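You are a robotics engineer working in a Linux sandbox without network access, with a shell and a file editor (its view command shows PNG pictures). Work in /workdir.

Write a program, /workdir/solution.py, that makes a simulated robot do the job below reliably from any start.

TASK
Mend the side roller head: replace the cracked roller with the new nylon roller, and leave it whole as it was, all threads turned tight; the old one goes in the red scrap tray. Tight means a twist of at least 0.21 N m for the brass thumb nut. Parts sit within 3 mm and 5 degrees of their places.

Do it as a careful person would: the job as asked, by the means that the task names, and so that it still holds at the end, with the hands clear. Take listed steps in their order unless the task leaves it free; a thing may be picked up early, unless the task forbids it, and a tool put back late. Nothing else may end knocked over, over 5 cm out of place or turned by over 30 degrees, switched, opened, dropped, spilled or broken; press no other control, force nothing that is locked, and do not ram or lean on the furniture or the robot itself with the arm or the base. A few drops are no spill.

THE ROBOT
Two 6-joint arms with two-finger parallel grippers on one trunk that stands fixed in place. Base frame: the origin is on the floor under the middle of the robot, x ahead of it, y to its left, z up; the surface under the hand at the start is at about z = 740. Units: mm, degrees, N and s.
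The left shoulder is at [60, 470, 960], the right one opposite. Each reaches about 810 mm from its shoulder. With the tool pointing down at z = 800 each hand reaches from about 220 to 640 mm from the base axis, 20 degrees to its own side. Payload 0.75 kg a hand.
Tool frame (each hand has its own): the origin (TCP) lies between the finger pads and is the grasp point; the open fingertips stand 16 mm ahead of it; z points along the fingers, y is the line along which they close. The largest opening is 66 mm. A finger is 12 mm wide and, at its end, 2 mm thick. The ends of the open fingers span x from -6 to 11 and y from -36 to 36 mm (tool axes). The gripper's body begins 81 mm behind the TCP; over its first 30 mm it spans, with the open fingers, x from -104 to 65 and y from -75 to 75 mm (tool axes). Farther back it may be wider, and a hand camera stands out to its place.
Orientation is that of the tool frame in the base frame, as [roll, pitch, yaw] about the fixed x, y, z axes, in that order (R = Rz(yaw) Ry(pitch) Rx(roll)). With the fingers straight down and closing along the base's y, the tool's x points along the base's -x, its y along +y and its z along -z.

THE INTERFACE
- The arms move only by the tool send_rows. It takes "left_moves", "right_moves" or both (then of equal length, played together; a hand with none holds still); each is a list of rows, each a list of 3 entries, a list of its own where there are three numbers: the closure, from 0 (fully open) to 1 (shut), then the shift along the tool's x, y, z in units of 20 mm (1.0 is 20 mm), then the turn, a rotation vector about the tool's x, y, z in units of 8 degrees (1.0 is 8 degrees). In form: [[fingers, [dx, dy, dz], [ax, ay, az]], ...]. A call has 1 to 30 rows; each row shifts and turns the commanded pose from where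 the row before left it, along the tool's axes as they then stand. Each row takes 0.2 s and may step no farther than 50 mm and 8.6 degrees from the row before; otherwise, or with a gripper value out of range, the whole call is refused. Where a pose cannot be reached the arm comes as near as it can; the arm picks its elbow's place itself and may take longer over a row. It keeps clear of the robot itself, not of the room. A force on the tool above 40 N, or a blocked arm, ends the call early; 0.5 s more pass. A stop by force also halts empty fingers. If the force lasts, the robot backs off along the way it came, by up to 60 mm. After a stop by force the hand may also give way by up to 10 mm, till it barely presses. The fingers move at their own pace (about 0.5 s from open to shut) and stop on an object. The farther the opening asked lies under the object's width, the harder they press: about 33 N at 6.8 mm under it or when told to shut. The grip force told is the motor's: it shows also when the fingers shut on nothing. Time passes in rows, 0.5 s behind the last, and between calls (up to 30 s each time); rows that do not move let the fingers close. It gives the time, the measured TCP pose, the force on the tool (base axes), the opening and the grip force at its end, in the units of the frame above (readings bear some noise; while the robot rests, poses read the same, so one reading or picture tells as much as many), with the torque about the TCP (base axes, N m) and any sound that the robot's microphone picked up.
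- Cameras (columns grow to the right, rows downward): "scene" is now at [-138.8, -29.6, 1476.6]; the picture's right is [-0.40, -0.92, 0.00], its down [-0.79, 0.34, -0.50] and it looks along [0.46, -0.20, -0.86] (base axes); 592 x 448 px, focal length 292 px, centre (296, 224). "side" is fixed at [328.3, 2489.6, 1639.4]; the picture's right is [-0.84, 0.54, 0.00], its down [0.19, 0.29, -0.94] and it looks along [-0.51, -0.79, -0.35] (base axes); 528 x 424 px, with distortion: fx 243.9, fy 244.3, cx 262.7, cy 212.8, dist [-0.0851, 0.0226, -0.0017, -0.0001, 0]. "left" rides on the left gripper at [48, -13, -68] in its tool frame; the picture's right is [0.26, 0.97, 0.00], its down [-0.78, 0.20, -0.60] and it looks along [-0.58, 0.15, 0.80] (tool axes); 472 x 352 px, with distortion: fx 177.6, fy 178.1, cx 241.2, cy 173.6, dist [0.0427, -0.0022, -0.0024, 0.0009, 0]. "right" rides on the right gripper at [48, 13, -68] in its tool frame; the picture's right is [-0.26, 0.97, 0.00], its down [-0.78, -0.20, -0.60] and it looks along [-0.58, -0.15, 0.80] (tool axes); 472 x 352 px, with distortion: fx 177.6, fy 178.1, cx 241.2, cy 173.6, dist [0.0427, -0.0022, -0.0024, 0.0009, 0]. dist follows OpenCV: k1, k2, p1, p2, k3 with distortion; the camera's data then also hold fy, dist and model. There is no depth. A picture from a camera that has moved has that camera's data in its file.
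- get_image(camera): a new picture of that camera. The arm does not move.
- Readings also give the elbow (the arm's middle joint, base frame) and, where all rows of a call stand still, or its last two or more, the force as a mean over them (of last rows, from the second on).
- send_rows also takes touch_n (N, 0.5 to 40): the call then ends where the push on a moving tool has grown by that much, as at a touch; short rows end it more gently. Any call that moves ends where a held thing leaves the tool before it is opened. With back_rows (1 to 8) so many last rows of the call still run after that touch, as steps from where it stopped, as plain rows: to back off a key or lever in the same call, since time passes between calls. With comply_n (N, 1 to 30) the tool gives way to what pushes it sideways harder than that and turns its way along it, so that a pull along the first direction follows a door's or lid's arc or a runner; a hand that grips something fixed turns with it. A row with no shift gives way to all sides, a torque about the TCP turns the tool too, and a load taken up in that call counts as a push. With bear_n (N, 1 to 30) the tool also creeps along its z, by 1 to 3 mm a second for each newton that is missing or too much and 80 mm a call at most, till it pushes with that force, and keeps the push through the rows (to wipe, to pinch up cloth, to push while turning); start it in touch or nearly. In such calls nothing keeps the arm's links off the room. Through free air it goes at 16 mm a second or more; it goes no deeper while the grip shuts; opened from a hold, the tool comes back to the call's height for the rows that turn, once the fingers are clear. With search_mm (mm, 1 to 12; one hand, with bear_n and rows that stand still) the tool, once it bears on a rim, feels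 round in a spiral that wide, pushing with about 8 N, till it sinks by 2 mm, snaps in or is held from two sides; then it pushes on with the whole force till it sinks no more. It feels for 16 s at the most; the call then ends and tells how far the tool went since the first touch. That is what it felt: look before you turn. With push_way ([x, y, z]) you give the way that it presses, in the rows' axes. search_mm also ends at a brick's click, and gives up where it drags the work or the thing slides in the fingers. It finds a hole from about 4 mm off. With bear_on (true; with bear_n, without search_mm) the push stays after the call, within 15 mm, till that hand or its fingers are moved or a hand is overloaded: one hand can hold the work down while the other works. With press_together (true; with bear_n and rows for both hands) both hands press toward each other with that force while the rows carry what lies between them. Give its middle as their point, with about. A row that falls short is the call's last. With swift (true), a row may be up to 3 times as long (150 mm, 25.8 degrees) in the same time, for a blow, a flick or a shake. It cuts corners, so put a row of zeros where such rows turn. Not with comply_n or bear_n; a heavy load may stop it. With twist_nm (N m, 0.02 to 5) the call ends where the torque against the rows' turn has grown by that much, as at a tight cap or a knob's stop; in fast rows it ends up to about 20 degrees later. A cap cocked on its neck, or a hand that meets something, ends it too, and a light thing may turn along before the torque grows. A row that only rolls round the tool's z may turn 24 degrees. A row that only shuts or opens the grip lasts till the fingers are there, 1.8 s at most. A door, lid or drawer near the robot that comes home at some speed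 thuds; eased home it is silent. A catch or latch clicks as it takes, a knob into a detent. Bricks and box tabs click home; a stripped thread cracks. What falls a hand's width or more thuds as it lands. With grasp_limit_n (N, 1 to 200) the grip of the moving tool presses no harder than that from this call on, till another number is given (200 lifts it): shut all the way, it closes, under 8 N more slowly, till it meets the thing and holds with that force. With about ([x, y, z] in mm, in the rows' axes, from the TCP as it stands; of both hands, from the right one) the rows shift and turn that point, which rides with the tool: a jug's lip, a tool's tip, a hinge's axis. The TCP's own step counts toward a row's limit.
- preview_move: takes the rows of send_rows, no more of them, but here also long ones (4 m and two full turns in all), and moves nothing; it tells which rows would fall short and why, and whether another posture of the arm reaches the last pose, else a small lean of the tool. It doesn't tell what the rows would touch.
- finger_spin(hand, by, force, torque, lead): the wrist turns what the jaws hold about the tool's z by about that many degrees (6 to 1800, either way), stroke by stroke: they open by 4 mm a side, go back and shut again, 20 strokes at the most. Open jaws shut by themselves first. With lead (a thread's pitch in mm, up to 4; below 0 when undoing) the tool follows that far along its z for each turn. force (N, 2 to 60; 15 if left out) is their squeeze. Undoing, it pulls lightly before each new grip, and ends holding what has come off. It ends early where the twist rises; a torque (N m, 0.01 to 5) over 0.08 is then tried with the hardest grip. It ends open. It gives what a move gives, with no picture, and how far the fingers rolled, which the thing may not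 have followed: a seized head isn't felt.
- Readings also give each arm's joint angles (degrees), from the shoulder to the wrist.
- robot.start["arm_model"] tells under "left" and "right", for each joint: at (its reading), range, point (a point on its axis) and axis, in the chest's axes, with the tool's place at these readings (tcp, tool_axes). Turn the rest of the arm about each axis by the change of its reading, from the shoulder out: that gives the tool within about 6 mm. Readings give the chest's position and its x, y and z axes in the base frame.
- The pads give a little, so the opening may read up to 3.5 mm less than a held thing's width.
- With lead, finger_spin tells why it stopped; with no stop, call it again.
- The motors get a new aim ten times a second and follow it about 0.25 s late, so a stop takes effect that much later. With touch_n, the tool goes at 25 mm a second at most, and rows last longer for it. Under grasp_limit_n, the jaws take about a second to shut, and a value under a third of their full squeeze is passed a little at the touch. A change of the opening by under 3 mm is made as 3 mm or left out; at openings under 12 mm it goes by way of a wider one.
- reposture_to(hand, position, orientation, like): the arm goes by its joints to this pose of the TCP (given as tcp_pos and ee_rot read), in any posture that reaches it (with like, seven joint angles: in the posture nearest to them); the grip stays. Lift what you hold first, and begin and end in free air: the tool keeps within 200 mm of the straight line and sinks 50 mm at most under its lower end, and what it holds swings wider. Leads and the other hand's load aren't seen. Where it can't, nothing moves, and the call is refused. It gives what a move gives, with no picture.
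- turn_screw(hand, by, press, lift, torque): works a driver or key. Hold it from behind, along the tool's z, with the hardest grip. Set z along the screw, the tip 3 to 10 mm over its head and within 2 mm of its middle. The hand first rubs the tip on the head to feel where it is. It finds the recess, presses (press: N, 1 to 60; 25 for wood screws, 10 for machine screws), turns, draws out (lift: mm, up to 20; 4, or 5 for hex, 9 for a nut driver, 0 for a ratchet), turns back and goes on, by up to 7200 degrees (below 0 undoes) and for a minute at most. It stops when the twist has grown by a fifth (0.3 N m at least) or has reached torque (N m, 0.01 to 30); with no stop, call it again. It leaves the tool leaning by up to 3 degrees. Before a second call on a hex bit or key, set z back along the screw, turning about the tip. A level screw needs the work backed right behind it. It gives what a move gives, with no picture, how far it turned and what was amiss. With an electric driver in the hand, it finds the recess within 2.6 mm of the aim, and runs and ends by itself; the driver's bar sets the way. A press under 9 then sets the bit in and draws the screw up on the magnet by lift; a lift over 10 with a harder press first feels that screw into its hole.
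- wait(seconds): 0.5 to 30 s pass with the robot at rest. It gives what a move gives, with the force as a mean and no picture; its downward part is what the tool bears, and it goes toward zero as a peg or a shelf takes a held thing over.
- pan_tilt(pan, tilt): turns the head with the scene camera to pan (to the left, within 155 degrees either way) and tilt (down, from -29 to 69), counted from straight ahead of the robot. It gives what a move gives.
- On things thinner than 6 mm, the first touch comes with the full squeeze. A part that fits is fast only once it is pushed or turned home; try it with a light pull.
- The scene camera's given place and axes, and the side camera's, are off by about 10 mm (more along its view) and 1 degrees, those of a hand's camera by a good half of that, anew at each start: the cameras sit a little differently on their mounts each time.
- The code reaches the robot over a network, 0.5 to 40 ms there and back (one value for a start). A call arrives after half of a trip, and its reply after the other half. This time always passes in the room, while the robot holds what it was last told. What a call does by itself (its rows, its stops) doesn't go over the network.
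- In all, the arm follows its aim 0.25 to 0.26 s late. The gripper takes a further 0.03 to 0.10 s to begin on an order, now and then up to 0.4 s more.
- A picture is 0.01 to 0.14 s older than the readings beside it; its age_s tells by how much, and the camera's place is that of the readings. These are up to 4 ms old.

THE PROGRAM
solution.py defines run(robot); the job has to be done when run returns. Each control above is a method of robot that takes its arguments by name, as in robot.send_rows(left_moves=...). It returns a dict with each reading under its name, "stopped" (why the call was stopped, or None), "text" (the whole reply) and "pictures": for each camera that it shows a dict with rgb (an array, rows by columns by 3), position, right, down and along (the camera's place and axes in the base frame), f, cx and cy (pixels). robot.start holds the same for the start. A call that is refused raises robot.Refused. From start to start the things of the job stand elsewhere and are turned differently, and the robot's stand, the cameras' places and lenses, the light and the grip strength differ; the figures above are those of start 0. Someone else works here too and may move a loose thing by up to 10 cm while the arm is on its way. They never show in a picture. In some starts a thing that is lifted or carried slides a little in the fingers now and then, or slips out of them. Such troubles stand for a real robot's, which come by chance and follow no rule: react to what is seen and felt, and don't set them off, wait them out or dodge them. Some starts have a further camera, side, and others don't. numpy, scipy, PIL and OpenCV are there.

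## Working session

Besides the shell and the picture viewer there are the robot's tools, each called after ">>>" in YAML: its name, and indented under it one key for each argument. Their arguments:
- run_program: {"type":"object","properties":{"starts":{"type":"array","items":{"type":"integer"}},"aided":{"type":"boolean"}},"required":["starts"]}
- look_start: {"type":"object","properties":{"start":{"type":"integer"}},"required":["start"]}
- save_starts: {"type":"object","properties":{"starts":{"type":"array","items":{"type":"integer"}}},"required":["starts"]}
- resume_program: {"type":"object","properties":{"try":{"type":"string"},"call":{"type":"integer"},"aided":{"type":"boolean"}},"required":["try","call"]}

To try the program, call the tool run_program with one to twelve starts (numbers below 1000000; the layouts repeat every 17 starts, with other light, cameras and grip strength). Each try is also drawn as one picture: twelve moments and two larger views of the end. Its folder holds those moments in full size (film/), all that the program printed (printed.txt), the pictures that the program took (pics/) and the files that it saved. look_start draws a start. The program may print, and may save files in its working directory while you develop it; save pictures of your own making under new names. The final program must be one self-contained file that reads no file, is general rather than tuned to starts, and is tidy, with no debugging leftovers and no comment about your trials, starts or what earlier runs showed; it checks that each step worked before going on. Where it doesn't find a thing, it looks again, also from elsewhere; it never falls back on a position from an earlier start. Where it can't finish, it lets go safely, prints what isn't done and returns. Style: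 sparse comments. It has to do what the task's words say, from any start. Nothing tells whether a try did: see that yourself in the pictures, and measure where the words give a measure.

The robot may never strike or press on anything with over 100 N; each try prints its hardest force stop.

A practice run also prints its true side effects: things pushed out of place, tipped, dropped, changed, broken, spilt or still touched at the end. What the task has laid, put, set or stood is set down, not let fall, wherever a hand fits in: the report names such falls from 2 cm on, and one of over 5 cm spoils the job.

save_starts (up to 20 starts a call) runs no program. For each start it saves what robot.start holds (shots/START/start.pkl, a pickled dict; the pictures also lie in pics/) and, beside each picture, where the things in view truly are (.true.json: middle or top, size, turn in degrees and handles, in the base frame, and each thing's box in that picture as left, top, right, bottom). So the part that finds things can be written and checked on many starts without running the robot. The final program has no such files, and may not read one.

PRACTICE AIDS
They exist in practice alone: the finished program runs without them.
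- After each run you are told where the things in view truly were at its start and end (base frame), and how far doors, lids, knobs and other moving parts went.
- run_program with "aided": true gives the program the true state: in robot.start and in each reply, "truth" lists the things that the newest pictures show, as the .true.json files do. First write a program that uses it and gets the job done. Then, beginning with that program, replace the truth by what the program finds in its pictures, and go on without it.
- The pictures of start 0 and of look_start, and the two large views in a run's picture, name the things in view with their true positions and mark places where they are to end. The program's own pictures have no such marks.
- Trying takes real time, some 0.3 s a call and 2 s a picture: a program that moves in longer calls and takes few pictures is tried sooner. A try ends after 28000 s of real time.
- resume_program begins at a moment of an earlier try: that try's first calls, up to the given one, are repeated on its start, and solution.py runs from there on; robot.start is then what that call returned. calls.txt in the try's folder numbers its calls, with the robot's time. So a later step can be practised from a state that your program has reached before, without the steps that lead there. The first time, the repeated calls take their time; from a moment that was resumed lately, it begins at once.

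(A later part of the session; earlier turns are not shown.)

>>> resume_program:
  try: "116_start230"
  call: 469
  aided: true

```text
start 230: the program ran to its end; ended at 903 s after 87 calls; force stops 0; side effects: none; picture: runs/119_start230/film.png
truly, at the start (base frame, mm): nylon roller middle [450.0, 65.0, 784.0], turned -90.0 degrees; steel roller middle [450.0, 65.0, 818.0], turned -90.0 degrees; nylon roller middle [483.0, 229.0, 760.0], turned -70.0 degrees; steel roller middle [450.0, -20.0, 818.0], turned -90.0 degrees; nylon roller middle [450.0, -105.0, 784.0], turned -90.0 degrees; steel roller middle [450.0, -105.0, 818.0], turned -90.0 degrees; tie bar middle [450.0, -20.0, 839.0], turned -90.0 degrees; brass thumb nut middle [450.0, 65.0, 853.0], turned -90.0 degrees; brass thumb nut middle [450.0, -105.0, 853.0], turned -90.0 degrees; cracked roller middle [450.0, -20.0, 784.0], turned -90.0 degrees; former scrap top [465.0, -295.0, 744.0], turned -90.0 degrees; red scrap tray middle [465.0, -295.0, 755.0], turned -90.0 degrees; hose spigot middle [433.0, 386.0, 765.0], turned -90.0 degrees; roller leaflet middle [663.0, 23.0, 873.0], turned -86.0 degrees; drain plug middle [443.0, 458.0, 765.0], turned -90.0 degrees
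truly, at the end (base frame, mm): nylon roller middle [450.0, 65.0, 784.0], turned -90.0 degrees; steel roller middle [450.0, 65.0, 818.0], turned -90.0 degrees; nylon roller middle [450.0, -20.0, 784.0], turned -108.0 degrees; steel roller middle [450.0, -20.0, 818.0], turned -77.0 degrees; nylon roller middle [450.0, -105.0, 784.0], turned -90.0 degrees; steel roller middle [450.0, -105.0, 818.0], turned -90.0 degrees; tie bar middle [450.0, -21.0, 839.0], turned -90.0 degrees; brass thumb nut middle [450.0, 65.0, 853.0], turned 130.0 degrees; cracked roller middle [466.0, -297.0, 764.0], turned -118.0 degrees; former scrap top [465.0, -295.0, 744.0], turned -90.0 degrees; red scrap tray middle [465.0, -295.0, 755.0], turned -90.0 degrees; float ball middle [573.0, 458.0, 769.0], turned 90.0 degrees
right thumb nut before [(-105, "{'yaw': 135.0}"), (65, "{'yaw': 130.0}")]
   twist 0.19 [(-105, "{'yaw': 135.0}"), (65, "{'yaw': 130.0}")]
   twist 0.08 [(-105, "{'yaw': 135.0}"), (65, "{'yaw': 130.0}")]
   twist 0.13 [(-105, "{'yaw': 135.0}"), (65, "{'yaw': 130.0}")]
   twist 0.24 [(-105, "{'yaw': 135.0}"), (65, "{'yaw': 130.0}")]
   twist 0.31 [(-105, "{'yaw': 135.0}"), (65, "{'yaw': 130.0}")]
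left thumb nut before [(-105, "{'yaw': 135.0}"), (65, "{'yaw': 130.0}")]
   twist 0.37 [(-105, "{'yaw': 135.0}"), (65, "{'yaw': 130.0}")]
```

```bash
cd /workdir && cat src/*.py > solution.py && cmp solution.py tmp/solution_116.py && echo identical && python -m py_compile solution.py && grep -nE "truth|open\(|pickle|imread|imwrite|np\.load|np\.save|sleep" solution.py; grep -nE "^(import|from) " solution.py; echo; grep -nE "#" solution.py; echo; grep -n "def run" -A25 solution.py
```

```text
identical
963:    def swing_open(self, angle):
979:        self.swing_open(start)
1011:        self.swing_open(0)
7:from functools import cached_property
8:from itertools import combinations, product
10:import cv2
11:import numpy as np
12:from scipy.ndimage import map_coordinates

22:# ---------------------------------------------------------------- geometry
111:# ---------------------------------------------------------------- shapes
230:# ---------------------------------------------------------------- pictures
506:# ---------------------------------------------------------------- arms
621:    # ---- seeing
658:    # ---- moving
777:# ---------------------------------------------------------------- parts
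1015:# ---------------------------------------------------------------- the job
1027:    # ---- seeing
1304:    # ---- planning
1424:    # ---- moving
1655:    # ---- the steps
1757:    # ---- troubles

997:    def run_down(self):
998-        """Turn the nut until it binds: the first turn with a light push, the last ones slowly."""
999-        for turned in range(0, 9 * 360, 2 * self.half):
1000-            pace = 24 if self.nut.pose[2, 3] > self.nut.seat[2, 3] + 2.5 else 8
1001-            if self.stroke(-self.half, self.half, pace=pace, press=2 * (turned < 360), twist_nm=.15):
1002-                return
1003-
1004-    def tighten(self):
1005-        """Turn on in small steps until the nut is firm, and let go. Gives the twist that it has taken."""
1006-        self.stroke(-30, -22)
1007-        felt = [0]
1008-        while len(felt) < 15 and felt[-1] < FIRM:
1009-            self.arm.rows([np.r_[0, 0, 0, -4 * self.arm.pose()[2, :3]], STILL])
1010-            felt.append(self.arm.twist_felt())
1011-        self.swing_open(0)
1012-        return max(felt)
1013-
1014-
1015-# ---------------------------------------------------------------- the job
1016-
1017-class Job:
1018-    def __init__(self, robot):
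1019-        self.robot = robot
1020-        self.arms = self.left, self.right = Arm(robot, 'left'), Arm(robot, 'right')
1021-        self.nuts = [thumb_nut('right thumb nut', min(POSTS)), thumb_nut('left thumb nut', max(POSTS))]
1022-        self.bar = tie_bar()
--
1803:def run(robot):
1804-    job, steps = Job(robot), None
1805-    try:
1806-        job.attempt(job.survey)
1807-        steps = job.steps()
1808-        while steps:
1809-            job.attempt(*steps[0][1:])
1810-            steps.pop(0)
1811-        print('The roller is replaced and the head is whole again.')
1812-    except (Failed, robot.Refused) as trouble:
1813-        left = '; '.join(step[0] for step in steps) if steps else 'the whole job'
1814-        print(f'Stopped because {trouble}. Not done: {left}.')
1815-    try:
1816-        job.attempt(job.withdraw)
1817-    except (Failed, robot.Refused) as trouble:
1818-        print(f'The hands are not clear because {trouble}.')
```

```bash
cd /workdir && for s in 222 223 224 225 226 227 228 229 230 231 232 233; do echo "== $s"; cat runs/116_start$s/printed.txt | tail -8; done
```

```text
== 222
The roller is replaced and the head is whole again.
== 223
The roller is replaced and the head is whole again.
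== 224
The roller is replaced and the head is whole again.
== 225
The roller is replaced and the head is whole again.
== 226
The roller is replaced and the head is whole again.
== 227
The roller is replaced and the head is whole again.
== 228
The roller is replaced and the head is whole again.
== 229
The roller is replaced and the head is whole again.
== 230
Trying again because a part has slipped in the left hand.
The roller is replaced and the head is whole again.
== 231
Trying again because a part has slipped in the left hand.
The roller is replaced and the head is whole again.
== 232
The roller is replaced and the head is whole again.
== 233
The roller is replaced and the head is whole again.
```

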